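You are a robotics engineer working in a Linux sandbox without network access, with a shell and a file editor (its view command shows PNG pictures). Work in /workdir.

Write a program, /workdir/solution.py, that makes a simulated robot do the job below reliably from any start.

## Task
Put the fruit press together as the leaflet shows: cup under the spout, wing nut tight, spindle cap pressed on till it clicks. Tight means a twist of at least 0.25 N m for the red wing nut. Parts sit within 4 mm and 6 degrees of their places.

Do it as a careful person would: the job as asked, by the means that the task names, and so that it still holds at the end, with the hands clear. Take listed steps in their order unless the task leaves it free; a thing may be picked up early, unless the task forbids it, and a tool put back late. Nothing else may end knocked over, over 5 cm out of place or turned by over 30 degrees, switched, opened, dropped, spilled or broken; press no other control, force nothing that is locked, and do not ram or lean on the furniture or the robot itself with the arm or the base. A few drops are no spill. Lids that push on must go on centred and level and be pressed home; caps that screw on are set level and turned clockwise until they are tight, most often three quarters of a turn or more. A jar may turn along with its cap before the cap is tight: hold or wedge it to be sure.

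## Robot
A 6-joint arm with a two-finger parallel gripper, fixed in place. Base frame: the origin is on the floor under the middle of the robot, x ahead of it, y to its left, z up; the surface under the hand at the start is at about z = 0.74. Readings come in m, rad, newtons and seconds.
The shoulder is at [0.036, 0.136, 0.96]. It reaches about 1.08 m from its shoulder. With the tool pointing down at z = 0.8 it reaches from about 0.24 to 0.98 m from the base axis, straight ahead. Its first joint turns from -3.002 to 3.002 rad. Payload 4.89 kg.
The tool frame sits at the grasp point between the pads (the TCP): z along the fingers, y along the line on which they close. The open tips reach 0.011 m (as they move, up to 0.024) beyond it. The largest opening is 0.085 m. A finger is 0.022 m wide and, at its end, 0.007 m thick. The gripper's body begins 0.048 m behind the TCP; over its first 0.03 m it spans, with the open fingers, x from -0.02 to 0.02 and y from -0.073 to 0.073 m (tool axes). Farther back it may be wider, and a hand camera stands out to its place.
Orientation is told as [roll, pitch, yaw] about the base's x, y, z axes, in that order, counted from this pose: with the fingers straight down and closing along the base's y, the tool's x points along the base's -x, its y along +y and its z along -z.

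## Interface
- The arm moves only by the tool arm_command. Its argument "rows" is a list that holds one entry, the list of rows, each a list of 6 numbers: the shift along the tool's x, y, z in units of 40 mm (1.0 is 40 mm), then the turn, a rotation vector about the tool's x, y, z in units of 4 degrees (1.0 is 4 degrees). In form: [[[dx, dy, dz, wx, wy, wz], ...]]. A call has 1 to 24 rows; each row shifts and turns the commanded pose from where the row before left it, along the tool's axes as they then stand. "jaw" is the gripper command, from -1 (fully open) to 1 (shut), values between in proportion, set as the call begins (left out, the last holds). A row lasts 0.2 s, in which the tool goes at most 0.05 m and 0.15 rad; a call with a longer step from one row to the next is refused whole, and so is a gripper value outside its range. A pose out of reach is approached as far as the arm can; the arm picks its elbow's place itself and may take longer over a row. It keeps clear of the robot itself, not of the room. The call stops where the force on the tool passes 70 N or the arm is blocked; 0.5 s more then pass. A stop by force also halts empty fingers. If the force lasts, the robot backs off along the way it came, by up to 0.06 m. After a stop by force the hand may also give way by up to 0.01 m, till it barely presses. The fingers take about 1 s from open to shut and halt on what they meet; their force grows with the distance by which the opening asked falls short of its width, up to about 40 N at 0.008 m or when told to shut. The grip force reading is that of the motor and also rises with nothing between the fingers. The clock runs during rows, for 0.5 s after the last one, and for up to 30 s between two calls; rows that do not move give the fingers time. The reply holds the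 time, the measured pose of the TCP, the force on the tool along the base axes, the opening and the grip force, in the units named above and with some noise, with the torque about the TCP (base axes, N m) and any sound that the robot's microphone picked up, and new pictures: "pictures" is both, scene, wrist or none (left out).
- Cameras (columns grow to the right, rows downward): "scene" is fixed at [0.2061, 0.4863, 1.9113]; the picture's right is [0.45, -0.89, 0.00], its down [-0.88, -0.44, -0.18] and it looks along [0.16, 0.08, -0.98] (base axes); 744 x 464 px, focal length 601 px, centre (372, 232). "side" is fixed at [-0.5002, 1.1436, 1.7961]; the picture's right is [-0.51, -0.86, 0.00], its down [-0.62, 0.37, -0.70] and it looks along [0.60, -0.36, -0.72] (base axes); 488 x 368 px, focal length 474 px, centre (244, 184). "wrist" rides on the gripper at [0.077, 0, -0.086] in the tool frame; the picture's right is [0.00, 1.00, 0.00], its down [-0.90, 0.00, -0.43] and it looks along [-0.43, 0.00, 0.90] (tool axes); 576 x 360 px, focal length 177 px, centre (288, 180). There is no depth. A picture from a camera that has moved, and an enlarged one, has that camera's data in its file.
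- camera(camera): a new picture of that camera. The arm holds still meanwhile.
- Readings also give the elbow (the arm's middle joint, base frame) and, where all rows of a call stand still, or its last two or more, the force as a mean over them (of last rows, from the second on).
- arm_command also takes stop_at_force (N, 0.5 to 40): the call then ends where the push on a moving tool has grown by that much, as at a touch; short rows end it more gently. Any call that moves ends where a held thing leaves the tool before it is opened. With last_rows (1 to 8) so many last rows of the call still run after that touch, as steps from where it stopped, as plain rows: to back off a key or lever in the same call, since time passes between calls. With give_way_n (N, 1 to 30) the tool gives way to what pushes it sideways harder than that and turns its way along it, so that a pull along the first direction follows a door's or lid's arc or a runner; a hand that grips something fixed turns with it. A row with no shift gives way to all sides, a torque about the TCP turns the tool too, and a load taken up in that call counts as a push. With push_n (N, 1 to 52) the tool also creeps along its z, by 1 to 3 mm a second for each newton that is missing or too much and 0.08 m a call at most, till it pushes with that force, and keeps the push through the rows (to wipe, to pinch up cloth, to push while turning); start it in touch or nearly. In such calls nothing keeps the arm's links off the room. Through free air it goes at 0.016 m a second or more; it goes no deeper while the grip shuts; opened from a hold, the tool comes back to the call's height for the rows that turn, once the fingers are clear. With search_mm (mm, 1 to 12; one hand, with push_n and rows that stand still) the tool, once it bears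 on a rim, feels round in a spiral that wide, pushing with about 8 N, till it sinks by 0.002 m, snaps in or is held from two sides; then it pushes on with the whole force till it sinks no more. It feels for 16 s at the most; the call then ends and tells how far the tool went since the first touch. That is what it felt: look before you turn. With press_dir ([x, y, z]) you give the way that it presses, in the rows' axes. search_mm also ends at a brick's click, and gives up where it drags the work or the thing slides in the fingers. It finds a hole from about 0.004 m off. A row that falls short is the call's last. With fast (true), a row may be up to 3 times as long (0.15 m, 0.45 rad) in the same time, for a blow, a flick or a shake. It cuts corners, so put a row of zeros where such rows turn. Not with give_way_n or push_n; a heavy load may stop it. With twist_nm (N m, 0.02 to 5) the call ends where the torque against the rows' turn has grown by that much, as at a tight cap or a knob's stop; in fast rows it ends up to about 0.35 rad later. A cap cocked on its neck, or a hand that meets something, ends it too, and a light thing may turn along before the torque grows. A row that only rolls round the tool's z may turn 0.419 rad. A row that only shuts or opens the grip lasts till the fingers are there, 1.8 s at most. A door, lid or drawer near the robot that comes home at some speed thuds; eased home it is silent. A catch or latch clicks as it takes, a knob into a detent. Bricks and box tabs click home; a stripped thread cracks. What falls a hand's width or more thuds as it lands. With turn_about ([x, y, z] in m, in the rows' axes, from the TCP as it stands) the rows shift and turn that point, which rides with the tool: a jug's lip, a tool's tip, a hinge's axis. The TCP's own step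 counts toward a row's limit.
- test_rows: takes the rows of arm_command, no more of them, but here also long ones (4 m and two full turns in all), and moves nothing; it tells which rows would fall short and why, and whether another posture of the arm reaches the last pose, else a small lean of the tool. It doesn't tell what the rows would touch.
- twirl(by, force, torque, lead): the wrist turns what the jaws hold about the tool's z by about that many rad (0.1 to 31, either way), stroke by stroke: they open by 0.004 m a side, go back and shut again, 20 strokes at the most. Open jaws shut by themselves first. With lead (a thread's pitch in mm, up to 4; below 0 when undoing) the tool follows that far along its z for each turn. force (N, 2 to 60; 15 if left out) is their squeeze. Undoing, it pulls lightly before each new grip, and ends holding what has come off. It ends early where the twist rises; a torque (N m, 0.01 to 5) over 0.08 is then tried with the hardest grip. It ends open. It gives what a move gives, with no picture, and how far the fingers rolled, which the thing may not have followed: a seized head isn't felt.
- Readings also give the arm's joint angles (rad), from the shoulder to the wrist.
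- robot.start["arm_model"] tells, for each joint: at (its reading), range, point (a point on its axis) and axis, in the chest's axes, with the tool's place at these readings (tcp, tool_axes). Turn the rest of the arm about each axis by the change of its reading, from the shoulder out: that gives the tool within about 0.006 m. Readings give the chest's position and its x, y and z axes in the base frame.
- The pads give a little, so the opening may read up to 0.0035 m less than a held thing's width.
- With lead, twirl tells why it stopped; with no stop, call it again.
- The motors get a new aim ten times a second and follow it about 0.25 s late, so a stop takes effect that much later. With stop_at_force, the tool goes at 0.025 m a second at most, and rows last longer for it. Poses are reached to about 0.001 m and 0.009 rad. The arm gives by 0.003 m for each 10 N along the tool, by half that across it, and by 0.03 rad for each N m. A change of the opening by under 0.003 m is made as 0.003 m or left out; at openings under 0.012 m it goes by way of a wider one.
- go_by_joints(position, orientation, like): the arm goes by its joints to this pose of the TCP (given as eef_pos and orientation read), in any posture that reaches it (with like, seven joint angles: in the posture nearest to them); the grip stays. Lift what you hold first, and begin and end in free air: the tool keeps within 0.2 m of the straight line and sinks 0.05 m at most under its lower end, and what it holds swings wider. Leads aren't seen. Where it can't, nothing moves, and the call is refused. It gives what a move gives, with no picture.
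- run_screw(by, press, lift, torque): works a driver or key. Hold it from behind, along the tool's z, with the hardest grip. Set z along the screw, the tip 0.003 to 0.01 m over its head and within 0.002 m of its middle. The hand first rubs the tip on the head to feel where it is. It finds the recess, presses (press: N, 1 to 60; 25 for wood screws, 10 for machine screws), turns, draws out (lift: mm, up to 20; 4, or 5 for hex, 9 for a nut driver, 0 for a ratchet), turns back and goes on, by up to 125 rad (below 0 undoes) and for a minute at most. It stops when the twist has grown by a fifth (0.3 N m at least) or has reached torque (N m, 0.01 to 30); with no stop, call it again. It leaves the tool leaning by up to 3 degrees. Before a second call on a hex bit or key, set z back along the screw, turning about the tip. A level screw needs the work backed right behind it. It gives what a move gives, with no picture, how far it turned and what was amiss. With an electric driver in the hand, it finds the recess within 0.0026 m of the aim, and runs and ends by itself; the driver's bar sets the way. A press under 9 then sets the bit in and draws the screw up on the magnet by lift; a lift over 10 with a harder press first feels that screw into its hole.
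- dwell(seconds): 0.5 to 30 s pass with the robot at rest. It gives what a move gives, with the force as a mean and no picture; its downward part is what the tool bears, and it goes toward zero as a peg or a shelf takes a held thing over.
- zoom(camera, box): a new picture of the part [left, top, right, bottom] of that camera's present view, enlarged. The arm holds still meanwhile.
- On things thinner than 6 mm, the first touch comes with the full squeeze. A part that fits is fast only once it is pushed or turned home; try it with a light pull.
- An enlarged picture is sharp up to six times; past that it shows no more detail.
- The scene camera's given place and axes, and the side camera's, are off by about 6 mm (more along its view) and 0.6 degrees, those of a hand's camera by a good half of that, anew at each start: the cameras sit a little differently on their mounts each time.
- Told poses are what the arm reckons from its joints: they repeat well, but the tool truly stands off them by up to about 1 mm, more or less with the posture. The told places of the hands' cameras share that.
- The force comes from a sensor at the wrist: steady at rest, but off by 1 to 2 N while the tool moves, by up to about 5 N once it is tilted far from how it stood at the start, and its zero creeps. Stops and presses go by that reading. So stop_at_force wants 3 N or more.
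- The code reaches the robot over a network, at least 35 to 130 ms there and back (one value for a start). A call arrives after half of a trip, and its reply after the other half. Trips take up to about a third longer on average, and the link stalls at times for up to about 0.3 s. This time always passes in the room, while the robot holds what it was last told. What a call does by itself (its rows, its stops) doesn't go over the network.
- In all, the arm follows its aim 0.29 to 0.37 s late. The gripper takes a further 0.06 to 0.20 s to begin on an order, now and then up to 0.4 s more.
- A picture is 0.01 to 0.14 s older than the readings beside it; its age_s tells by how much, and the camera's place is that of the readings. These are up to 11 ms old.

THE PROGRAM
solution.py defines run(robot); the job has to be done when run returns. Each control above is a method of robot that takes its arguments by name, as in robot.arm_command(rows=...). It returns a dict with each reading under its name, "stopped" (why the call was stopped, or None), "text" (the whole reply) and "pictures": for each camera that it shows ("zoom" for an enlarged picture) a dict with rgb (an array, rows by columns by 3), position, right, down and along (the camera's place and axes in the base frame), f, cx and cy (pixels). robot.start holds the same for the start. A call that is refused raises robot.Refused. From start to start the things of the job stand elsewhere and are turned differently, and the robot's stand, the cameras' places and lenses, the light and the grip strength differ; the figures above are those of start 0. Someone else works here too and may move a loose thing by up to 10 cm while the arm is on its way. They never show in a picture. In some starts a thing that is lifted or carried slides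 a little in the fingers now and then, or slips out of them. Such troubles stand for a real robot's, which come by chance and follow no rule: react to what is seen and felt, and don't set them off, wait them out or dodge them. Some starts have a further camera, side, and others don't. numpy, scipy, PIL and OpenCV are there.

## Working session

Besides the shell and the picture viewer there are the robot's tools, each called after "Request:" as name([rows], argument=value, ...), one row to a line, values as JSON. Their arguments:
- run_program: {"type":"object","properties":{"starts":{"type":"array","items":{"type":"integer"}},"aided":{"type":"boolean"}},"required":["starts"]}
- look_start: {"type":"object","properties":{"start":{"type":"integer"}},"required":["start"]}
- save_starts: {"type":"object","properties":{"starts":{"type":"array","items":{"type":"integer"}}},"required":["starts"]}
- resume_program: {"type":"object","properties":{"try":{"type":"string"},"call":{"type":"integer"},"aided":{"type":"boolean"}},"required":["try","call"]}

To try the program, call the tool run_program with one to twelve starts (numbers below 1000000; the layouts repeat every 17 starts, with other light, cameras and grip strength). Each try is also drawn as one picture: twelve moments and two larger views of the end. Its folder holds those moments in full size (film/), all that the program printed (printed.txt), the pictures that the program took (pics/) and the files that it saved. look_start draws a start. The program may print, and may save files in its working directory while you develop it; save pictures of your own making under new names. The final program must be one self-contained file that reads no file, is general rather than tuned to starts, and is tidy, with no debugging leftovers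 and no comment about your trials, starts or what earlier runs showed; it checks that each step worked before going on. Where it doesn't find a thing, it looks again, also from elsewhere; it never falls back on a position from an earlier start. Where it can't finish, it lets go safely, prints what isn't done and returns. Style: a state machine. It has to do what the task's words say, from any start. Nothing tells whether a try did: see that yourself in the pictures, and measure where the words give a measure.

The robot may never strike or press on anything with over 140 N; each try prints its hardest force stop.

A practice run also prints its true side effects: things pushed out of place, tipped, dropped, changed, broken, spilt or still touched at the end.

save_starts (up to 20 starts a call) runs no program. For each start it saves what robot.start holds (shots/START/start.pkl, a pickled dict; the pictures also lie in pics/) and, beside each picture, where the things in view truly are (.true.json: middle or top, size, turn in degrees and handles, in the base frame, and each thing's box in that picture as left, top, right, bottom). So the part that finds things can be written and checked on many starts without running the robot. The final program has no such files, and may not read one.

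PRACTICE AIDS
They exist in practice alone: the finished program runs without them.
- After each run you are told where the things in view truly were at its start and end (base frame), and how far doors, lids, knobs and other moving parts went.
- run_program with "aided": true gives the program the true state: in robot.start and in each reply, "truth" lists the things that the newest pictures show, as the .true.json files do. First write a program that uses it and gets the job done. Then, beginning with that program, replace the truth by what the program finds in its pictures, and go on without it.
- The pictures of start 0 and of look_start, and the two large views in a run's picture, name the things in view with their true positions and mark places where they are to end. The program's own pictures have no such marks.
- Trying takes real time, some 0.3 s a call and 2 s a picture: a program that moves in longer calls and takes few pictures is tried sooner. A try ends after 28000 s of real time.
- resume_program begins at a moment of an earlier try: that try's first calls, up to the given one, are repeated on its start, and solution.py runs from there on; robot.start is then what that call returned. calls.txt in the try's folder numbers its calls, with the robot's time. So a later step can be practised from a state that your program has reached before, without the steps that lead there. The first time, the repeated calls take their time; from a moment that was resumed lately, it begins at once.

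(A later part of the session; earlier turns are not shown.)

```bash
cd /workdir/dev; cat cg.py; cat cg2.py; cat hooks.py; cat meas.py; cat resume.py
```

```text
from truth import *
for r in sorted(sum((glob.glob('/workdir/runs/%s_*'%a) for a in sys.argv[1:]),[])):
    S=pickle.load(open(r+'/views.pkl','rb')); last=None; out=[]
    for c in sorted(S):
        if not S[c]['truth']: continue
        T=dict((k.name,P) for k,P in truth_things(S[c]['truth']))
        if 'stand' in T: st=T['stand']
        if 'cage' not in T or T['cage'][2,3]<800: continue
        L=inverse(st)@T['cage']
        if abs(L[2,3]-84)>2: continue
        v=np.array([L[0,3],L[1,3],np.degrees(wrap(yaw_of(L),np.pi/5))])
        if last is None or np.abs(v-last).max()>0.95: out.append('%s(%.1f %.1f %.0f°)'%(S[c]['name'].replace('stave ','s').replace('board ','b').replace('check','').replace('approach','ap').replace(' ',''),*v)); last=v
    print(r[-8:],' '.join(out))
from truth import *
A=[]
for r in sorted(sum((glob.glob('/workdir/runs/%s_*'%a) for a in sys.argv[1:]),[])):
    S=pickle.load(open(r+'/views.pkl','rb')); E=[]; B=[]; first=None
    for c in sorted(S):
        if not S[c]['truth']: continue
        T=dict((k.name,P) for k,P in truth_things(S[c]['truth'])); M=dict(S[c]['things'])
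        if 'stand' in T: st=T['stand']
        n=S[c]['name']
        if 'cage' not in T or 'cage' not in M or T['cage'][2,3]<800: continue
        v=lambda L:np.array([L[0,3],L[1,3],np.degrees(wrap(yaw_of(L),np.pi/5))])
        t,m=v(inverse(st)@T['cage']),v(inverse(M['stand'])@M['cage'])
        if n=='cage check': first=m,t
        if n.startswith('stave') and 'align' in n: E.append(m-t)
        if n.split()[0] in('board','block','plate') and 'carry' in n: B.append(m-t)
    if len(E)>=10 and first: print(r[-8:],'cage check est',first[0].round(1),'true',first[1].round(1),'| staves err',np.mean(E,0).round(1),'sd',np.std(E,0).round(1),'| later',np.mean(B,0).round(1) if B else ''); A.append(np.mean(E,0))
print(np.mean(A,0),np.std(A,0))
# ---- dev hooks
import pickle, time, os, sys, traceback, base64
np.set_printoptions(precision=2, suppress=True, linewidth=200)
DEV = dict(calls=0, n=0, job=None, views=[])
KNOWN = ('time_s', 'eef_pos', 'orientation', 'force', 'mean force', 'wrist_torque', 'grip_width', 'finger_force', 'joint angles', 'elbow', "joints allow a turn about the tool's z of", 'chest position', 'chest axes', 'truth', '')
_log = []
_print = print
def print(*a, **k):
    line = ' '.join(str(x) for x in a); _log.append(line)
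    if line.startswith(('Giving', 'Not fitted', 'The press', '!')): _print(line)
def fmt(T): return '[%.1f %.1f %.1f | %.1f %.1f %.1f]' % (*T[:3, 3], *np.degrees(turn_of(T)))
def _wrap_robot(robot):
    class R:
        start = robot.start; Refused = robot.Refused
        def __getattr__(s, n):
            f = getattr(robot, n)
            def g(**k):
                r = f(**k); DEV['calls'] += 1
                if 'truth' in r and r['truth']: DEV['truth'] = r['truth']
                if n in ('zoom', 'camera'): DEV['piccall'] = DEV['calls']
                else:
                    extra = {a: b for a, b in k.items() if a != 'rows'}
                    snd = [l for l in r['text'].split('\n') if l.split(':')[0] not in KNOWN]
                    snd = [l.replace('the force on the tool changed by as much as was asked', 'touch').replace("; the commanded pose now lies on the row's line, as far along as the tool got", '') for l in snd]
                    if r['stopped'] or snd or (extra and 'fast' not in extra) or DEV.get('verbose'):
                        print('   #%d t%.1f' % (DEV['calls'], r['time_s']), *('%s=%.2f' % x for x in extra.items() if x[0] != 'fast'), 'z%.1f' % (r['eef_pos'][2] * 1e3 - 740), 'F', r['force'], 'M', r['wrist_torque'], 'w%.1f/%.0fN' % (r['grip_width'] * 1e3, r['finger_force']), *snd, 'STOP' if r['stopped'] else '')
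                return r
            return g
    return R()
_look = Cameras.look
def look(self, name, points=None):
    v = _look(self, name, points); v.truth = DEV.get('truth'); v.call = DEV['calls']; v.n = DEV['n']; DEV['n'] += 1; v.tool, v.opening = self.arm.tool, self.arm.opening; DEV['views'].append(v); return v
Cameras.look = look
def _overlay(v, things, name):
    DEV['shots'][v.call] = dict(name=name, n=v.n, place=v.place, grey=v.grey, tool=v.tool, opening=v.opening, things=[(t.kind.name, t.place) for t in things], held=[(t.kind.name, t.place) for t in v.screens if t.kind], truth=v.truth)
_likeness = likeness
def likeness(view, thing, others):
    m = _likeness(view, thing, others); DEV.setdefault('marks', []).append((thing.kind.name if thing.kind else '?', m)); return m
_centre = World.centre
def centre(self, view):
    st = self.first(STAND); p0 = st.place; ok = _centre(self, view); end = Thing(SPINDLE_END, st.place)
    print('   centre %.2f' % Outline(view, end, self.riders(st)).support(), fmt(inverse(p0) @ st.place)); return ok
World.centre = centre
def dump(job, state):
    T = job.world.things + ([job.part] if job.part is not None and job.part not in job.world.things else [])
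    ix = lambda t: None if t is None else T.index(t)
    return dict(state=state, things=[(t.kind.name, t.place, ix(t.carrier), t in job.world.things) for t in T], fitted={k: ix(v) for k, v in job.fitted.items()},
                part=ix(job.part), step=job.step and job.step.name, hold=job.hold and (job.hold.tool, tuple(job.hold.pinch), job.hold.pitch), goal=job.goal,
                load=job.load and job.load.place, pinched=job.arm.pinched_to, stepdef=job.step and (job.step.name, job.step.kind.name, job.step.base and job.step.base.name, job.step.place, job.step.hover, job.step.short), corr=job.cameras.corrections, greys=job.cameras.greys, tool=job.arm.tool, bearing=job.bearing,
                whole={k: {a: (b if a != 'rgb' else b.shape) for a, b in p.items()} for k, p in job.cameras.whole.items()},
                extra={k: v for k, v in vars(job).items() if k in ('calibrated', 'tries', 'turned', 'strokes')}, footprints=job.world.footprints)
def restore(job, d):
    K = {k.name: k for k in globals().values() if isinstance(k, Kind)}
    T = [Thing(K[n].shape, p, K[n]) for n, p, c, _ in d['things']]
    for t, (_, _, c, _) in zip(T, d['things']): t.carrier = None if c is None else T[c]
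    job.world.things = [t for t, x in zip(T, d['things']) if x[3]]; job.fitted = {k: T[v] for k, v in d['fitted'].items()}
    job.part = None if d['part'] is None else T[d['part']]; job.step = next((s for s in STEPS if s.name == d['step']), d.get('stepdef') and Step(d['stepdef'][0], K[d['stepdef'][1]], K.get(d['stepdef'][2]), *d['stepdef'][3:])); job.arm.pinched_to = d.get('pinched')
    job.hold = d['hold'] and Hold(d['hold'][0], Pinch(*d['hold'][1]), d['hold'][2]); job.goal = d['goal']
    job.load = None if d['load'] is None else job.part.at(d['load'])
    job.cameras.corrections, job.cameras.greys, job.arm.tool, job.bearing = d['corr'], d['greys'], d['tool'], d['bearing']
    job.cameras.whole = {k: {**p, 'rgb': np.zeros(p['rgb'], np.uint8)} for k, p in d['whole'].items()}
    vars(job).update(d['extra']); job.world.footprints = d['footprints']
def truth_things(things):
    out = []
    for t in things:
        c = np.array(t['centre']) * 1e3; y = np.radians(t['yaw']); n = t['name']; z = t['foot_top_z'][0] * 1e3
        if n == 'press stand': y -= np.pi / 2; out.append((STAND, flat(*(c - 42 * heading(y))[:2], z, y), t))
        elif 'cup' in n: out.append((CUP, flat(*c[:2], z, y), t))
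        elif 'pan' in n: y -= np.pi / 2; out.append((PAN, flat(*(c - 18.5 * heading(y))[:2], z, y), t))
        elif 'cage' in n: out.append((CAGE, flat(*c[:2], z, y + np.pi / 10), t))
        elif n == 'stave': out.append((STAVE, flat(*c[:2], z, y), t))
        elif 'board' in n: y += np.pi / 2; out.append((BOARD, flat(*(c - 28 * heading(y))[:2], z, y), t))
        elif 'block' in n: out.append((BLOCK, flat(*c[:2], z, y + np.pi / 2), t))
    return out
def _versus(job):
    s = ''; T = truth_things(DEV['truth']); L = job.world.all_of(STAND)[:1] + (job.world.all_of(CAGE)[:1] if 'cage' in job.fitted else []) + (job.world.all_of(PAN)[:1] if 'pan' in job.fitted and job.step.kind is BOARD else [])
    if job.part is not None: L.append(job.part.at(job.arm.tool @ job.load.place) if job.load else job.part)
    for t in L:
        c = [(np.linalg.norm(P[:3, 3] - t.place[:3, 3]), P, d) for k, P, d in T if k is t.kind]
        if c and min(c, key=lambda x: x[0])[0] < 30:
            _, P, d = min(c, key=lambda x: x[0])
            s += ' T%s(%.1f %.1f %.1f %.0f t%s)' % (t.kind.name, *(t.place - P)[:3, 3], np.degrees(wrap(yaw_of(t.place) - yaw_of(P), 2 * np.pi / (t.kind.turns or 1000))), d['tilt'])
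    return s
def _name(job): return '' if not job.step else job.step.name or ('^' if job.step.base else '~') + job.step.kind.name
def _traced(job, name):
    f = getattr(Job, name)
    def g():
        DEV['states'][DEV['calls']] = DEV['states'].get(DEV['calls']) or dump(job, name)
        DEV['views'].clear(); DEV['marks'] = []; t0 = time.process_time(); c0 = DEV['calls']
        before = {t: t.place for t in job.world.things}; load = job.load and job.load.place
        try: return f(job)
        except (ValueError, IndexError): print('!' + traceback.format_exc()[-500:]); raise
        finally:
            best = {}
            for k, m in DEV['marks']: best.setdefault(k, []).append(round(m, 2))
            s = '%s %s #%d-%d cpu%.1f' % (_name(job), name.upper(), c0, DEV['calls'], time.process_time() - t0)
            s += ''.join(' %s:%s' % (k, ','.join('%.2f' % x for x in sorted(v)[::-1][:4])) for k, v in best.items())
            for t in job.world.things:
                if t in before and (t.carrier is None or t is job.part or t.kind is CAGE) and name != 'calibrate':
                    if gap(before[t], t.place)[0] > .02 and not (t.carrier and np.allclose(inverse(before[t.carrier]) @ before[t], inverse(t.carrier.place) @ t.place, atol=1e-3)):
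                        s += ' d%s%s' % (t.kind.name, fmt(inverse(before[t]) @ t.place))
            if name == 'choose' and job.hold and job.part: s += ' pitch %.0f tip %s roll %.1f/%.1f' % (np.degrees(job.hold.pitch), job.hold.pinch.tip, posture(job.part.place @ job.hold.tool).roll, posture(job.arm.tool).roll)
            if job.load and load is not None and not np.allclose(load, job.load.place): s += ' slide' + fmt(job.load.place @ inverse(load))
            if name == 'calibrate': s += ' cam' + fmt(job.cameras.corrections['wrist']) + ' stand' + fmt(job.world.all_of(STAND)[0].place)
            if name == 'survey': s += '\n' + '; '.join('%s %.0f %.0f %.0f' % (t.kind.name, *t.place[:2, 3], np.degrees(yaw_of(t.place))) for t in job.world.things if t.kind is not STAVE)
            if DEV.get('truth') and DEV['views']: s += _versus(job)
            if name != 'tick_off': print(s, flush=True)
            for v in DEV['views']: _overlay(v, job.world.things, '%s %s' % (_name(job), name))
            if DEV.get('stop') and DEV['stop'](job, name): raise SystemExit
    return g
def run(robot):
    DEV['states'] = {}; DEV['shots'] = {}
    r = _wrap_robot(robot)
    if DEV.get('resume'):
        d = pickle.loads(base64.b64decode(DEV['resume'])); DEV['calls'] = d['calls']
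        r.start = {**robot.start, 'pictures': {k: {**p, 'rgb': np.zeros(p['rgb'], np.uint8)} for k, p in d['whole'].items()}}
        if 'eef_pos' not in r.start: r.start = {**r.dwell(seconds=0.5), 'pictures': r.start['pictures']}
    job = Job(r)
    for name in STATES: setattr(job, name, _traced(job, name))
    try:
        if DEV.get('resume'):
            restore(job, d); survey = job.survey
            def once(): job.survey = survey; return getattr(job, DEV.get('state') or d['state'])
            job.survey = once
        job.run()
    except SystemExit: pass
    except Exception: print('!' + traceback.format_exc()[-700:])
    finally: open('log.txt', 'w').write('\n'.join(_log) + '\n'); import resource; _print('fitted', len(job.fitted), 'rss', resource.getrusage(resource.RUSAGE_SELF).ru_maxrss // 1024); pickle.dump(DEV['states'], open('states.pkl', 'wb')); pickle.dump(DEV['shots'], open('views.pkl', 'wb'))
STATES = [n for n in 'abandon survey calibrate choose approach aim grasp carry align shove square withdraw insert release check tick_off finish drag screw regrip tighten press retrieve inspect recover'.split() if hasattr(Job, n)]
def final_errors(truth):
    T = truth_things(truth); S = [P for k, P, d in T if k is STAND]
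    if not S: return 'no stand'
    out = []; st = []
    for k, P, d in T:
        L = inverse(S[0]) @ P
        if k is STAVE:
            e = min(((np.linalg.norm((L - G)[:3, 3]), abs(np.degrees(wrap(yaw_of(L) - yaw_of(G), np.pi)))) for G in (flat(0, 0, 84, i * np.pi / 5) @ flat(62, 0, 0, np.pi / 2) for i in range(10))))
            st.append((*e, d['tilt']))
        elif k is not STAND:
            G = {CUP: flat(124, 0, 16), PAN: flat(0, 0, 80), CAGE: flat(0, 0, 84), BOARD: flat(0, 0, 84), BLOCK: flat(0, 20 * np.sign(L[1, 3]), 120)}[k]
            per = {CUP: 1e-3, PAN: 2 * np.pi, CAGE: np.pi / 5}.get(k, np.pi)
            out.append('%s %.1f/%.0f/%s' % (k.name, np.linalg.norm((L - G)[:3, 3]), np.degrees(wrap(yaw_of(L), per)), d['tilt']))
    return ' '.join(out) + ' staves(%d) %s' % (len(st), st and '%.1f/%.0f/%.0f' % tuple(np.max(st, 0)))
_finish = Job.finish
def finish(self):
    r = _finish(self)
    if DEV.get('truth'):
        self.cameras.look('scene'); print('!' + final_errors(DEV['truth']))
    return r
Job.finish = finish
_lower = Job.lower
def lower(self, floor, aside):
    h = _lower(self, floor, aside); print('   short %.1f' % h, fmt(aside)); return h
Job.lower = lower
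# lines: start | stand x y yaw | cup x y z | pan x y z yaw | cage x y z yaw | staves x y yaw ... | board x y z yaw | block x y z yaw   (mm, degrees)
from truth import *
for line in sys.stdin:
    if not line.strip(): continue
    n,S,cup,pan,cage,st,bo,bl=[np.array(p.split(),float) for p in line.split('|')]
    y=np.radians(S[2]-90); F=flat(*(np.r_[S[:2],0]-42*heading(y))[:2],740,y); I=inverse(F); d=lambda p,q:np.linalg.norm(carry(I,p)-q)
    ang=lambda a,per:abs(wrap(a-S[2],per))
    o='%d cup %.1f pan %.1f/%.0f cage %.1f/%.0f'%(n[0],d(cup,(124,0,42)),d(pan[:3],(18.5,0,91)),ang(pan[3],360),d(cage[:3],(0,0,117)),ang(cage[3],36))
    e=[min((d((x,yy,868),62*heading(i*np.pi/5)+128*Z),ang(a-36*i,180),i) for i in range(10)) for x,yy,a in st.reshape(-1,3)]
    o+=' staves(%d) %.1f/%.0f'%(len({x[2] for x in e}),*np.max(e,0)[:2])
    o+=' board %.1f/%.0f block %.1f/%.0f'%(min(d(bo[:3],(s*28,0,105)) for s in (1,-1)),ang(bo[3],180),min(d(bl[:3],(0,s*20,139)) for s in (1,-1)),ang(bl[3],180))
    print(o)
# usage: resume.py run call [state] [extra python]  -> builds solution.py that resumes there
import sys,glob,pickle,base64,subprocess
r=sorted(glob.glob(f'/workdir/runs/{sys.argv[1]}*'),key=len)[0]; S=pickle.load(open(r+'/states.pkl','rb')); c=int(sys.argv[2])
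d=dict(S[c],calls=c)
s="DEV['resume'] = %r\n"%base64.b64encode(pickle.dumps(d))
if len(sys.argv)>3 and sys.argv[3]: s+="DEV['state'] = %r\n"%sys.argv[3]
if len(sys.argv)>4: s+=sys.argv[4]+'\n'
open('/workdir/dev/_resume.py','w').write(s)
subprocess.run(['/workdir/dev/build.sh','dev/hooks.py','dev/_resume.py']+sys.argv[5:]); print(r,c,d['state'],d['step'])
```

```bash
cd /workdir; cat src/60_arm.py src/50_planning.py; ls runs | tr '\n' ' '
```

```text
# ---------------------------------------------------------------- the robot

STILL = [0.0] * 6
ROW_SECONDS = 0.2
GIVE_PER_NEWTON = 0.55


class Interrupted(Exception):
    """A move didn't get to its end, or a held part was lost."""


class Arm:
    """Moves the tool by poses. `tool` is where it was last sent, set right by each picture of the wrist camera."""

    def __init__(self, robot):
        self.robot, self.pinched_to, self.sounds = robot, None, ''
        self.note(robot.start)
        self.tool = self.measured

    def note(self, reply):
        self.reply = reply
        axes = Rotation.from_euler('xyz', reply['orientation']) * Rotation.from_rotvec(np.pi * Y)
        self.measured = pose(1000 * np.array(reply['eef_pos']), axes.as_rotvec())
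        self.opening = 1000 * reply['grip_width']
        self.force, self.torque = np.array(reply['force']), np.array(reply['wrist_torque'])
        self.sounds += str(reply.get('heard', ''))

    @property
    def holding(self):
        return self.pinched_to is not None and self.opening > self.pinched_to + 1.8

    @property
    def clicked(self):
        return any(word in self.sounds for word in ('snap', 'click'))

    @property
    def strained(self):
        """Whether the last move ended because the twist had grown as much as was asked."""
        return 'torque' in (self.reply['stopped'] or '')

    def send(self, rows, **options):
        held = self.holding
        self.note(self.robot.arm_command(rows=[rows], **options))
        if held and not self.holding:
            self.tool = self.measured
            raise Interrupted('the part has left the fingers')

    def follow(self, way, speed=220, spin=1.6, **options):
        """Goes through the poses at a speed in mm/s and rad/s. A move that feels its way tells if it got there."""
        steps = [self.tool]
        for target in way:
            start = steps[-1]
            distance, angle = gap(start, target)
            rolls = distance < 0.1 and start[:3, 2] @ target[:3, 2] > 0.999999
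            turn = ROW_SECONDS * min(spin, 2.0 if rolls or options.get('fast') else 0.72)
            count = int(np.ceil(max(distance / (speed * ROW_SECONDS), angle / turn) - 1e-4))
            steps += [between(start, target, (i + 1) / count) for i in range(count)]
        for first in range(0, len(steps) - 1, 23):
            part = steps[first:first + 24]
            moves = [inverse(a) @ b for a, b in zip(part, part[1:])]
            self.send([[*map(float, T[:3, 3] / 40), *map(float, turn_of(T) / np.radians(4))] for T in moves] + [STILL],
                      **options)
            distance, angle = gap(self.measured, part[-1])
            if self.reply['stopped'] or distance > 8 or angle > 0.06:
                self.tool = self.measured
                if options.keys() & {'stop_at_force', 'twist_nm'}:
                    return False
                raise Interrupted(self.reply['stopped'] or 'the arm fell short')
            self.tool = part[-1]
        return True

    def move(self, target, **options):
        return self.follow([target], **options)

    def rise(self, height, **options):
        """Straight up, and in toward the robot where the arm is too short for that."""
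        count = int(height / 40) + 1
        self.follow([drawn_in(shifted(self.tool, height * (i + 1) / count * Z)) for i in range(count)], **options)

    def travel(self, target, things, load=None):
        """Up, across and down to the target, or as near to it as the arm reaches."""
        way = route(self.tool, target, self.opening, things, load)
        ups = np.arange(0, way[0][2, 3] - self.tool[2, 3], 40)
        downs = np.arange(0, way[0][2, 3] - target[2, 3], 40)[::-1]
        self.follow([drawn_in(shifted(self.tool, up * Z)) for up in ups[1:]] + way
                    + [drawn_in(shifted(target, up * Z)) for up in downs])

    def twist(self, angle, spin, **options):
        """Rolls the tool clockwise, and tells if it got that far."""
        count = min(int(abs(angle) / (spin * ROW_SECONDS)) + 1, 24)
        self.send([[0, 0, 0, 0, 0, float(angle / count / np.radians(4))]] * count, **options)
        self.tool = shifted(self.tool, (self.measured - self.tool)[2, 3] * Z)
        self.tool = self.tool @ flat(0, 0, 0, yaw_of(inverse(self.tool) @ self.measured))
        return not self.reply['stopped']

    def push_till_click(self, forces):
        """Presses downward with one force after the other till something clicks, and eases off again."""
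        for force in forces:
            self.send([STILL] * 6, push_n=force)
            if self.clicked:
                break
        self.send([[0, 0, -(GIVE_PER_NEWTON * force + 5) / 200, 0, 0, 0]] * 5 + [STILL])
        self.tool = self.measured

    def open_to(self, opening):
        self.pinched_to = None
        self.send([STILL], jaw=float(np.interp(opening, (0, 7.6, 20.8, 42.8, FULL_OPENING), (1, 0.8, 0.5, 0, -1))))

    def pinch(self, width, squeeze):
        """Shuts the fingers on a thing, and tells if it is as wide as it should be."""
        self.open_to(width - squeeze)
        self.pinched_to = max(width - squeeze, 0)
        return self.holding and abs(self.opening - width) < 4


class Cameras:
    def __init__(self, robot, arm):
        self.robot, self.arm = robot, arm
        self.whole = robot.start['pictures']
        self.corrections = {name: np.eye(4) for name in self.whole}
        self.greys = {name: grey_of(picture) for name, picture in self.whole.items()}

    def look(self, name, points=None):
        """A new view from that camera, enlarged to frame the points if there are any."""
        if points is None:
            picture = self.robot.camera(camera=name)['pictures'][name]
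        else:
            whole = View(self.whole[name], self.corrections[name], 0)
            if name == 'wrist':
                whole.place = self.arm.tool @ CAMERA_MOUNT @ self.corrections[name]
            pixels = whole.project(points).clip(0, whole.size)
            size = whole.size * np.clip((np.ptp(pixels, axis=0) / whole.size).max(), 0.3, 1)
            corner = np.clip((pixels.min(0) + pixels.max(0) - size) / 2, 0, whole.size - size)
            picture = self.robot.zoom(camera=name, box=[int(v) for v in (*corner, *(corner + size))])['pictures']['zoom']
        if name == 'wrist':
            self.arm.tool = camera_pose(picture) @ inverse(CAMERA_MOUNT)
        return View(picture, self.corrections[name], self.greys[name], [hand_at(self.arm.tool, self.arm.opening)])


def about(things, margin):
    """Points that frame the things with a margin."""
    corners = np.vstack([thing.corners[::max(1, len(thing.corners) // 100)] for thing in things])
    return np.vstack([corners + margin * heading(a) for a in np.arange(4) * np.pi / 2])
# ---------------------------------------------------------------- planning

# How the hand holds a part: the tool's pose in the part's frame, the pinch, and how far the tool leans.
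Hold = namedtuple('Hold', 'tool pinch pitch')
LET_GO = 3.5
LEANS = np.radians([0, 15, 30, 45])


def hand_at(tool, opening):
    return Thing(hand_shape(round(opening)), tool)


def room(tool, opening, things, load=None, within=25):
    """The least room that the hand, the arm and a held thing (placed in the tool's frame) have among the things."""
    joints = posture(tool).joints
    links = [np.linspace(a, b + 15 * unit(b - a), 14) for a, b in zip(joints, joints[1:])]
    limbs = (np.vstack(links[:2]), WRIST_RADIUS), (np.vstack(links[2:]), FOREARM_RADIUS)
    moving = [hand_at(tool, opening)] + ([load.at(tool @ load.place)] if load else [])
    least = min([axis[:, 2].min() - radius for axis, radius in limbs]
                + [part.corners[:, 2].min() for part in moving]) - TABLE
    for thing in things:
        least = min([least] + [thing.distance(axis, within + radius) - radius for axis, radius in limbs]
                    + [part.apart(thing, within) for part in moving])
    return least


def holds(thing, pinches, lean):
    """The holds that lean so far on the thing."""
    for pinch, pitch, flip in itertools.product(pinches, {-lean, lean}, (1, -1)):
        down = carry(pose(turn=pitch * pinch.across), pinch.down)
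        corner = max(10 * np.cos(pitch) + 8.5 * abs(np.sin(pitch)), 7.5 * np.cos(pitch) + 11 * abs(np.sin(pitch)))
        pad_middle = pinch.tip - corner * pinch.down
        tool = frame(pad_middle - (fingertip(pinch.width) - 10) * down, flip * pinch.across, down)
        if not thing.tipped or hand_at(thing.place @ tool, pinch.width + 2).apart(thing, 1) > -0.5:
            yield Hold(tool, pinch, pitch)


def awkwardness(tool, opening, lift, things, tightest=0.3):
    """What it costs to put the hand there and to lift it so high; infinite if it has less room than the tightest."""
    if not (reachable(tool) and reachable(shifted(tool, lift * Z))):
        return np.inf
    free, arm = np.inf, posture(tool)
    for up in np.arange(0, lift, 20):
        free = min(free, room(shifted(tool, up * Z), opening, things, within=15))
        if free < tightest:
            return np.inf
    return 6 / (max(free, 0) + 1) + max(0, arm.stretch - 760) / 40 + 0.2 * abs(arm.roll)


def takeable(thing, things, leans=LEANS):
    return any(awkwardness(thing.place @ hold.tool, hold.pinch.opening, 25, things) < np.inf
               for lean in leans for hold in holds(thing, thing.pinches, lean))


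def best_hold(thing, pinches, goals, hover, things, leans=LEANS):
    """The least awkward hold that serves both where the thing lies and at one of the goals, with that goal."""
    options = []
    for lean in leans:
        costs = {}
        for hold in holds(thing, pinches, lean):
            tool = thing.place @ hold.tool
            snags = sum(distance < 40 and angle < 0.5 for distance, angle in (gap(tool, snag) for snag in thing.snags))
            cost = 6 * abs(hold.pitch) + 2.5 * snags + awkwardness(tool, hold.pinch.opening, 25, things)
            for goal in goals if cost < np.inf else ():
                key = tuple(np.round(goal @ hold.tool, 2).ravel())
                if key not in costs:
                    costs[key] = awkwardness(goal @ hold.tool, hold.pinch.width + LET_GO, hover, things, -1.2)
                options.append((cost + costs[key], hold, goal))
        cost, hold, goal = min(options, key=lambda option: option[0], default=(np.inf, None, None))
        if cost < 6 * lean + 4.5:
            break
    return (hold, goal) if cost < np.inf else None


def swing(start, end):
    """Poses along an arc round the shoulder that turn the wrist the way round in which its range allows."""
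    first, last = posture(start), posture(end)
    sweep = wrap(last.swing - first.swing)
    twist = first.roll - last.roll
    unswung = turned(turned(end, -twist * Z, end[:3, 3]), -sweep * Z, SHOULDER)
    count = int(max(gap(start, end)[0] / 40, (abs(sweep + twist) + gap(start, unswung)[1]) / 0.14)) + 1
    way = [(between(start, unswung, i / count), i / count) for i in range(count + 1)]
    return [drawn_in(turned(turned(T, share * twist * Z, T[:3, 3]), share * sweep * Z, SHOULDER)) for T, share in way]


def route(start, end, opening, things, load=None):
    """The lowest level way from above one pose to above another that passes clear of the things."""
    lowest = max(start[2, 3], end[2, 3])
    for height in np.arange(lowest, TABLE + 460, 25):
        way = swing(*(shifted(T, (height - T[2, 3]) * Z) for T in (start, end)))
        margins = np.minimum(18, 6 + np.array([min(gap(T, way[0])[0], gap(T, way[-1])[0]) for T in way]) / 4)
        if all(room(T, opening, things, load, 20) > margin for T, margin in zip(way, margins)):
            return way
    return swing(*(shifted(T, (max(lowest, TABLE + 460) - T[2, 3]) * Z) for T in (start, end)))


def lifted_clear(tool, opening, things, load=None):
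    """The pose, drawn within reach and lifted till it is clear of the things."""
    while room(drawn_in(tool), opening, things, load) < 20 and tool[2, 3] < TABLE + 460:
        tool = shifted(tool, 20 * Z)
    return drawn_in(tool)


def vantage(point, height, roll, things):
    """A clear tool pose over a point, at least so high, with the wrist at about that roll."""
    level = frame((*point[:2], height), np.cross(Z, heading(np.arctan2(point[1], point[0]))), -Z)
    return lifted_clear(turned(level, (posture(level).roll - roll) * Z, level[:3, 3]), FULL_OPENING, things)


def sighting_pose(tool, point):
    """The pose, shifted sideways till the camera sees the point along the fingers, and so past what they hold."""
    away = point - carry(tool, CAMERA_MOUNT[:3, 3])
    return shifted(tool, away - tool[:3, 2] * away[2] / tool[2, 2])
000_layout2 000_layout5 002_start7 003_start7 004_start4 005_start3 007_start0 007_start1 007_start2 007_start3 007_start4 007_start5 007_start6 007_start7 007_start8 008_start13 009_start13 010_start13 011_start1 011_start10 011_start11 011_start4 012_start12 012_start14 012_start4 013_start12 013_start14 013_start4 014_start4 015_start4 016_start0 016_start1 016_start14 016_start15 016_start16 016_start2 016_start3 016_start5 016_start6 016_start7 016_start8 016_start9 017_start0 017_start1 017_start6 017_start9 018_start40 018_start41 018_start42 018_start43 018_start44 018_start45 018_start46 018_start47 019_start102 019_start103 019_start104 019_start105 019_start106 019_start107 019_start108 019_start109 020_start103 021_start102 022_start108 023_start110 023_start116 024_start110 024_start111 024_start112 024_start113 024_start114 024_start115 024_start116 024_start117 025_start112 026_start118 026_start119 026_start120 026_start121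 026_start122 026_start123 026_start124 026_start125 027_start124 028_start126 028_start135 028_start137 028_start138 028_start139 028_start140 028_start141 028_start142 029_start138 030_start138 031_start138 032_start142 033_start141 034_start126 034_start127 034_start128 034_start129 034_start130 034_start131 034_start137 034_start139 035_start128 036_start128 037_start128 038_start128 039_start128 040_start128 041_start143 041_start144 041_start145 041_start146 041_start147 041_start148 041_start149 041_start150 042_start112 
```

```bash
cd /workdir/dev; python3 cg.py 024 026 028 034 042 2>&1 | cut -c1-330; python3 cg2.py 024 026 028 034 2>&1 | cut -c1-200
```

```text
start110 cage(-1.3 -0.2 0°) s2insert(-1.2 -1.6 0°) s4(-1.3 -0.2 0°) s10(-1.2 -1.6 0°) s8insert(-2.7 -0.4 0°) ^bap(-0.5 -0.9 0°)
start111 cage(1.0 -1.5 1°) s3insert(1.0 -1.5 -0°) s4insert(-0.4 -1.5 -0°) s10insert(-1.1 -2.3 1°) s7insert(1.1 -2.9 -0°) s9insert(1.1 -2.9 1°)
start112 cage(-1.6 0.9 0°) s4insert(-0.2 1.2 -1°) s5insert(1.2 1.5 -2°) s2insert(-0.2 1.2 -2°) s6(0.4 2.0 -3°) s7insert(-0.2 1.2 -2°) b1align(0.1 -0.2 -2°) ^bap(1.2 1.5 -3°) b2align(0.7 0.6 -2°)
start113 cage(-1.4 0.8 -0°) s4insert(-1.4 0.8 -1°) s5insert(-0.9 1.7 -0°) s7insert(-1.4 0.8 -1°) s10insert(-2.3 1.2 -0°) s10(-2.3 1.2 -1°) s8insert(-2.3 1.2 -0°) s8(-2.3 1.2 -1°) s9insert(-0.9 -0.6 -2°) s9(-1.8 -0.1 -1°)
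start114 cage(2.0 1.4 0°) s3insert(1.0 1.2 1°) s5(2.2 0.4 0°) s2insert(2.2 0.4 1°) s2(1.2 0.2 1°) s6insert(1.0 1.2 1°) s6(2.2 0.4 1°) s1insert(2.0 1.4 1°) s7(2.0 1.4 0°) s10insert(2.0 1.4 1°) s9insert(1.8 2.4 0°) b1(1.4 -0.8 1°) b2(0.4 -1.0 1°)
start115 cage(-0.4 0.7 0°) s2insert(0.3 1.4 -1°) s7(-0.4 2.2 -2°) ^bap(1.0 -0.7 -2°)
start116 cage(0.3 -1.4 1°) s4insert(-0.4 -0.7 0°) s4insert(-1.9 -0.6 0°) s5(-1.9 -0.6 -1°) s9insert(-2.6 0.1 0°) s6(-2.6 0.1 -1°) s8insert(-2.6 0.1 0°) b1align(-2.6 0.1 1°) b1(-1.1 0.0 0°) b2align(-1.1 0.0 1°) block1(-1.1 0.0 0°) wingnutaim(-1.1 0.0 1°) wingnut(-1.1 0.0 0°)
start117 cage(-2.0 -0.2 1°) s3(-2.3 -1.1 1°) s2insert(-0.7 0.5 -0°) s1insert(-1.0 -0.4 -0°) s8(-1.3 -1.4 -0°) s10(-2.3 -1.1 -0°) b1(-1.3 -1.4 -0°) ^bap(-0.4 1.5 1°)
start118 cage(2.2 -0.3 -0°) s4(1.8 1.0 -0°) s1(2.6 0.5 1°) s10insert(1.8 1.0 -0°) s6(2.6 0.5 1°) s7(1.8 1.0 -0°)
start119 cage(-0.4 0.0 0°) s10(-0.4 1.4 1°) s7insert(-0.4 1.4 0°) wingnutaim(-0.4 1.4 1°)
start120 
start121 cage(0.3 0.7 0°) s3insert(0.3 -0.7 0°) s5insert(0.3 0.7 0°) s9(0.3 2.1 0°) s8insert(0.3 2.1 1°) b2align(0.3 2.1 0°) block2(1.7 2.1 0°)
start122 cage(-0.3 0.6 -0°) s4insert(-1.3 0.5 -0°) s5insert(-1.4 1.5 -0°) s6insert(-1.3 0.5 -1°) s6(-2.3 0.4 -1°) s1(-1.3 0.5 -1°) s7insert(-2.3 0.4 -0°) s9insert(-1.3 0.5 -0°) s9(-1.3 0.5 -1°) ^bap(0.7 0.7 -1°) b2align(-0.3 0.6 -1°) block1align(0.6 1.7 -1°)
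start123 cage(-1.1 0.8 0°) wingnutaim(-1.1 0.8 -1°)
start124 cage(1.0 0.1 0°) s4insert(1.5 -0.8 -1°) s7(1.2 -2.2 -1°) s1(2.1 -1.6 0°) b1align(2.1 -1.6 -1°) ^bap(2.9 -1.0 0°) b2insert(1.5 -0.8 0°)
start125 cage(-0.2 -1.0 -0°) s8insert(-0.4 0.4 -0°) block2(-0.2 -1.0 -0°)
start126 
start135 cage(0.4 0.6 -0°) s3insert(0.4 0.6 1°) s6(1.8 1.0 1°) b2insert(0.4 0.6 1°)
start137 
start138 cage(1.0 0.0 0°) s10(-0.4 0.0 0°) s6insert(1.0 0.0 0°) s7insert(-0.4 1.4 -1°) s7(1.0 1.4 0°) s9(0.3 0.7 -1°) b1insert(1.7 0.7 -1°)
start139 cage(-0.4 -0.6 1°) s3(-0.3 -1.6 1°) s2insert(0.7 -1.5 1°) s2(-0.3 -1.6 2°) s6insert(-0.3 -1.6 1°) s1insert(-0.3 -1.6 2°) s7insert(-0.3 -1.6 1°) s10(0.7 -1.5 1°) s8insert(-0.3 -1.6 1°) s9(-1.3 -1.8 1°) b1insert(0.6 -0.5 1°) b2insert(-0.6 0.3 1°) block2(-0.4 -0.6 1°)
start140 cage(2.4 1.4 -1°) s2insert(1.7 0.7 0°) s1(1.6 -0.7 0°) s6(1.0 0.0 -1°) s10(0.3 0.7 0°) s7insert(-0.4 0.1 -1°) s8insert(-1.9 0.1 -1°) b1insert(0.2 -0.7 -1°) b2insert(-1.2 -0.6 -1°)
start141 cage(1.0 0.1 0°) s5insert(2.3 -0.2 0°) s3insert(1.0 0.1 -1°) s3(1.8 0.6 0°) s6insert(1.8 0.6 -1°) s6(1.5 -0.8 -1°) s2(1.5 -0.8 0°) s7insert(1.0 0.1 -1°) s10(-0.4 0.3 -2°)
start142 cage(0.8 -1.5 1°)
start126 cage(1.0 1.4 -0°) s5insert(-0.4 1.5 -0°) s10insert(-0.4 1.5 1°) s6insert(-0.4 1.5 -0°) b1insert(1.0 1.4 -0°) b2insert(-0.4 1.5 -0°)
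start127 cage(0.1 -0.1 0°) s3insert(0.1 -0.1 -1°) s2insert(0.9 -0.8 0°) s4(0.1 -0.1 -1°) s7insert(-1.3 -0.2 -1°) b1insert(0.1 -0.1 -1°) ^bap(0.8 0.7 0°) ^b(0.8 0.7 -1°) b2insert(-0.6 0.5 0°) block2(0.1 -0.1 -1°)
start128 cage(1.6 -0.7 -0°) s3insert(1.6 -0.7 -1°) s3(0.2 -0.8 -1°) s2(1.6 -0.7 -1°) s5(1.6 -0.7 -2°) s6(1.7 -2.1 -2°) b1insert(1.6 -0.7 -2°)
start129 cage(0.4 -1.6 1°) s4(0.1 -0.2 1°) s5insert(0.1 -0.2 2°) b1(0.7 0.6 1°) ^bap(0.7 0.6 2°) b2align(-0.2 1.2 1°) b2insert(-1.3 -0.5 1°)
start130 cage(0.9 0.8 -0°) s7insert(1.3 1.7 1°) s7(0.4 2.1 -0°) b1align(0.4 2.1 1°) b1insert(0.9 0.8 1°) b2align(0.9 0.8 -0°)
start131 cage(1.0 1.2 0°) s4insert(0.0 1.0 0°) s5(0.0 1.0 1°) s6(0.0 1.0 0°) s1insert(0.0 1.0 1°) s1(-0.2 2.0 1°) s7(0.8 2.2 0°) s10(0.8 2.2 1°) s8insert(0.8 2.2 0°) s9(1.8 2.4 0°) b1insert(2.0 1.4 0°) ^bap(2.2 0.4 0°) b2insert(1.2 0.2 0°)
start137 cage(-2.4 -1.7 0°) s3insert(-1.1 -3.3 0°) s3carry(0.7 -5.6 0°) s3insert(-1.1 -3.3 0°) s3insert(4.3 -5.3 1°) s3carry(-0.7 -5.4 0°) s3insert(-1.1 -3.3 0°) s3carry(-0.5 -4.0 -2°) s3insert(-1.1 -3.3 0°) s3carry(-1.1 -3.3 -2°) s3insert(-1.8 -2.5 0°) s3carry(-0.5 -4.0 -2°) s3insert(-1.1 -3.3 0°)
start139 cage(-0.1 -2.1 -0°) s4insert(-1.2 -1.3 -0°) s5insert(-1.2 -1.3 -1°) s2(-1.0 -2.3 -1°) s1insert(-1.0 -2.3 -0°) s7insert(-1.0 -2.3 -1°) s7(-2.0 -2.4 -0°) s8insert(-1.9 -3.4 -0°) s8(-2.0 -2.4 -0°) b1insert(-1.2 -1.3 -1°) ~bap(-0.3 -0.2 -0°) b2align(-0.2 -1.1 -0°) b2insert(-1.3 -0.3 -0°)
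start112 s4ap(-1.6 0.9 0°) s4insert(-0.2 1.2 -1°) s3insert(-1.0 1.7 0°) s3(-1.6 0.9 -1°) s5insert(-0.2 1.2 -1°) s5(-1.6 0.9 -1°) s6insert(-0.2 1.2 -2°) s6(-1.6 0.9 -1°) s1(-1.6 0.9 -2°) s7insert(-0.5 2.5 -3°) s7(-1.6 0.9 -2°) s8insert(-0.2 1.2 -2°) s8(-1.6 0.9 -2°) s9insert(-1.9 2.2 -4°) s9(-2.4 1.4 -3°) b1insert(-0.2 1.2 -3°) ^
start110 cage check est [-0.2 -0.6  0.1] true [-1.3 -0.2  0. ] | staves err [0.6 0.7 0.1] sd [0.6 0.5 0.2] | later [1.4 0.1 0.2]
start111 cage check est [ 0.2 -1.9  0.1] true [ 1.  -1.5  1. ] | staves err [-0.5  0.2 -0.7] sd [0.5 0.4 0.4] | later [ 0.1  0.6 -1. ]
start112 cage check est [ 0.8  0.7 -0.4] true [-1.6  0.9  0. ] | staves err [ 0.8 -0.9  0.8] sd [0.7 0.4 0.7] | later [ 0.2  0.  -0.5]
start113 cage check est [-1.   1.3 -0.3] true [-1.4  0.8 -0. ] | staves err [ 0.4 -0.7  0.3] sd [0.3 0.6 0.5] | later [ 1.1 -0.1  0.2]
start114 cage check est [-0.4  2.1  0.5] true [2.  1.4 0. ] | staves err [-1.3  1.1  0.2] sd [0.6 0.6 0.4] | later [-0.7  0.5  0.3]
start115 cage check est [-0.6 -0.6 -0.3] true [-0.4  0.7  0. ] | staves err [ 0.4 -0.6 -0.3] sd [0.4 0.5 0.3] | later [ 0.5 -0.  -0.4]
start116 cage check est [-0.3 -1.3  0.6] true [ 0.3 -1.4  1. ] | staves err [ 0.4  0.9 -0.5] sd [0.5 0.5 0.3] | later [-0.3  0.5 -1. ]
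start117 cage check est [ 0.  -2.2  0.2] true [-2.  -0.2  1. ] | staves err [ 1.9 -1.2 -0.4] sd [0.4 0.5 0.2] | later [ 1.4 -1.  -0.5]
start118 cage check est [ 0.8  0.8 -0.3] true [ 2.2 -0.3 -0. ] | staves err [-0.5  1.  -0.3] sd [0.6 0.5 0.4] | later [-0.6  0.8 -0.1]
start119 cage check est [-0.9 -0.4  0.4] true [-0.4  0.   0. ] | staves err [-0.1  0.2  0. ] sd [0.3 0.3 0.3] | later [-0.3 -0.3  0.2]
start121 cage check est [-1.2  0.1  0.2] true [0.3 0.7 0. ] | staves err [-1.3  0.7  0.1] sd [0.5 0.5 0.1] | later [-0.9 -0.1  0.2]
start122 cage check est [-2.5  0.1 -0. ] true [-0.3  0.6 -0. ] | staves err [-1.2 -0.2 -0.3] sd [0.6 0.5 0.3] | later [-0.3  0.  -0.1]
start123 cage check est [-0.7 -0.  -0.2] true [-1.1  0.8  0. ] | staves err [0.6 0.2 0. ] sd [0.5 0.4 0.1] | later [ 0.7  0.1 -0.2]
start124 cage check est [ 1.8  1.2 -0.7] true [1.  0.1 0. ] | staves err [ 0.1  0.9 -0.3] sd [0.4 0.3 0.3] | later 
start125 cage check est [-0.7 -0.4 -0. ] true [-0.2 -1.  -0. ] | staves err [ 0.7  0.9 -0.4] sd [0.3 0.3 0.2] | later [ 0.2  0.7 -0.6]
start135 cage check est [-0.5  1.9  0.3] true [ 0.4  0.6 -0. ] | staves err [-0.6  0.7 -0.3] sd [0.3 0.2 0.3] | later [-0.3  0.5 -0.3]
start138 cage check est [ 0.3 -0.1 -0.1] true [1. 0. 0.] | staves err [-0.3  0.3  0. ] sd [0.5 0.4 0.3] | later 
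start139 cage check est [ 0.1 -1.1  1. ] true [-0.4 -0.6  1. ] | staves err [-0.3 -0.2  0.2] sd [0.7 0.6 0.3] | later [-1.1 -2.1  0.3]
start140 cage check est [-0.7 -1.1 -0.1] true [ 2.4  1.4 -1. ] | staves err [-2.3 -1.9  1.1] sd [0.4 0.5 0.4] | later [ 1.2 -0.5  1.4]
start142 cage check est [-0.9 -1.2  0.6] true [ 0.8 -1.5  1. ] | staves err [-0.6  0.8 -0. ] sd [0.2 0.2 0.1] | later 
start126 cage check est [-0.3  0.6 -0.1] true [ 1.   1.4 -0. ] | staves err [-0.6 -0.2 -0.3] sd [0.5 0.5 0.3] | later [-0.7 -0.3 -0.5]
start127 cage check est [ 1.3 -0.9 -0.4] true [ 0.1 -0.1  0. ] | staves err [0.9 0.6 0. ] sd [0.4 0.6 0.3] | later [1.  0.4 0.2]
start128 cage check est [ 0.9 -0.4 -0.7] true [ 1.6 -0.7 -0. ] | staves err [-0.7 -0.  -0.3] sd [0.4 0.4 0.3] | later [-0.7  0.1 -0.2]
start129 cage check est [-0.3  0.5  0.4] true [ 0.4 -1.6  1. ] | staves err [-0.   1.4 -0.7] sd [0.4 0.5 0.3] | later [-0.   0.6 -0.8]
start130 cage check est [0.3 0.2 0.2] true [ 0.9  0.8 -0. ] | staves err [ 0.3 -1.6  0.4] sd [0.5 0.3 0.2] | later [ 1.1 -1.   0.8]
start131 cage check est [-1.1  1.6  0.2] true [1.  1.2 0. ] | staves err [-1.1  0.6  0.2] sd [0.3 0.4 0.4] | later [-0.7 -0.   0.3]
start139 cage check est [-1.1 -0.3 -0.2] true [-0.1 -2.1 -0. ] | staves err [-0.1  0.9 -0.4] sd [0.4 0.5 0.3] | later [ 1.2  0.8 -0.5]
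[-0.17  0.17 -0.07] [0.85 0.83 0.4 ]
```

```bash
cd /workdir; grep -n "cage\b.*\(CARRY\|ALIGN\|CHECK\)\|^stave.*\(ALIGN\|SQUARE\)\|^board.*\(CARRY\|CHECK\)\|centre" runs/042_start112/log.txt | cut -c1-260 | head -60
```

```text
9:stave 4 ALIGN #112-114 cpu0.3 cage:0.26 slide[0.7 -0.0 -1.2 | -0.0 0.4 0.0] Tstand(-1.6 -1.1 0.0 -1 t0) Tcage(0.5 0.0 0.0 -1 t0) Tstave(0.1 -1.6 1.2 -0 t0)
15:stave 4 SQUARE #117-118 cpu0.0
27:stave 3 ALIGN #134-136 cpu0.5 cage:0.37 dcage[-0.4 -0.5 -0.0 | -0.2 0.1 -0.4] slide[0.1 0.0 -0.6 | -0.0 0.4 0.0] Tstand(-1.6 -1.1 0.0 -1 t0) Tcage(-1.2 -0.1 0.0 -1 t0) Tstave(-0.2 -1.9 0.8 0 t1)
33:stave 3 SQUARE #139-140 cpu0.0
45:stave 5 ALIGN #155-157 cpu0.5 cage:0.22 slide[-0.1 0.0 0.0 | 0.0 0.2 0.0] Tstand(-1.6 -1.1 0.0 -1 t0) Tcage(-0.2 -0.1 0.0 -1 t0) Tstave(-0.4 -1.7 1.3 0 t0)
51:stave 5 SQUARE #160-161 cpu0.0
63:stave 2 ALIGN #176-178 cpu0.3 cage:0.47 dcage[0.0 0.4 0.0 | 0.2 0.0 -0.4] slide[0.1 -0.0 0.1 | -0.0 0.4 0.0] Tstand(-1.6 -1.1 0.0 -1 t0) Tcage(0.1 0.2 0.0 -1 t0) Tstave(-0.2 -1.3 0.7 -0 t1)
70:stave 2 SQUARE #182-183 cpu0.0
82:stave 6 ALIGN #198-200 cpu0.4 cage:0.19 slide[0.1 -0.0 -0.8 | -0.0 0.1 0.0] Tstand(-1.6 -1.1 0.0 -1 t0) Tcage(0.1 0.2 0.0 -1 t0) Tstave(-1.6 -1.9 0.5 -0 t0)
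89:stave 6 SQUARE #204-205 cpu0.0
101:stave 1 ALIGN #220-222 cpu0.7 cage:0.43 dcage[0.5 -0.0 0.0 | 0.1 -0.2 -0.4] slide[0.4 -0.0 -0.4 | -0.0 -0.2 0.0] Tstand(-1.6 -1.1 0.0 -1 t0) Tcage(0.5 -0.1 0.0 -2 t0) Tstave(-0.1 -1.2 0.8 -1 t0)
107:stave 1 SQUARE #225-226 cpu0.0
119:stave 7 ALIGN #241-243 cpu0.5 cage:0.20 slide[0.6 -0.0 -0.2 | -0.0 0.1 0.0] Tstand(-1.6 -1.1 0.0 -1 t0) Tcage(0.5 -0.1 0.0 -1 t0) Tstave(-0.3 -2.1 1.1 -1 t1)
126:stave 7 SQUARE #247-248 cpu0.0
138:stave 10 ALIGN #263-265 cpu0.3 cage:0.43 dcage[0.7 0.3 0.0 | 0.0 -0.4 -0.5] slide[0.2 -0.0 -0.6 | -0.0 0.2 0.0] Tstand(-1.6 -1.1 0.0 -1 t0) Tcage(1.2 -0.4 0.0 -1 t0) Tstave(0.0 -1.0 0.1 -0 t1)
144:stave 10 SQUARE #268-269 cpu0.0
156:stave 8 ALIGN #285-287 cpu0.4 cage:0.37 dcage[1.0 -0.9 0.0 | -0.5 -0.4 -0.0] slide[-0.0 -0.0 -1.0 | -0.0 0.5 0.0] Tstand(-1.6 -1.1 0.0 -1 t0) Tcage(1.4 -1.7 0.0 -1 t0) Tstave(-0.3 -1.7 0.2 -0 t1)
163:stave 8 SQUARE #291-292 cpu0.0
175:stave 9 ALIGN #307-309 cpu0.4 cage:0.39 dcage[0.4 0.2 -0.0 | 0.1 0.1 -0.1] slide[-1.1 0.0 1.4 | -0.0 -1.2 0.0] Tstand(-1.6 -1.1 0.0 -1 t0) Tcage(1.8 -1.8 0.0 -1 t0) Tstave(2.5 -3.4 -1.5 -0 t1)
182:stave 9 SQUARE #313-314 cpu0.0
194:   centre 0.74 [0.3 0.3 0.0 | -0.0 0.0 -0.0]
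224:board 1 CHECK #359-360 cpu1.8 board:0.67,0.66,0.66,0.65 dboard[1.0 0.4 -0.2 | 0.0 -0.5 0.2] Tstand(-1.4 -0.7 0.0 -1 t0) Tcage(-2.4 -1.5 0.0 -1 t0) Tpan(-0.1 -1.5 0.0 -1 t0) Tboard(0.4 -1.5 -0.2 -1 t0)
233:   centre 0.78 [0.3 0.1 0.0 | -0.0 0.0 -0.0]
265:board 2 CHECK #404-405 cpu1.7 board:0.33,0.33,0.30,0.30 dboard[2.8 0.0 -0.1 | -0.0 -0.2 -0.4] Tstand(-1.2 -0.5 0.0 -1 t0) Tcage(0.8 0.5 0.0 -1 t0) Tpan(0.1 -1.3 0.0 -1 t0) Tboard(-2.4 -3.6 -0.1 179 t0)
274:   centre 0.73 [-0.3 -0.1 0.0 | 0.0 0.0 -0.0]
293:   centre 0.72 [0.0 -0.1 0.0 | -0.0 0.0 -0.0]
```

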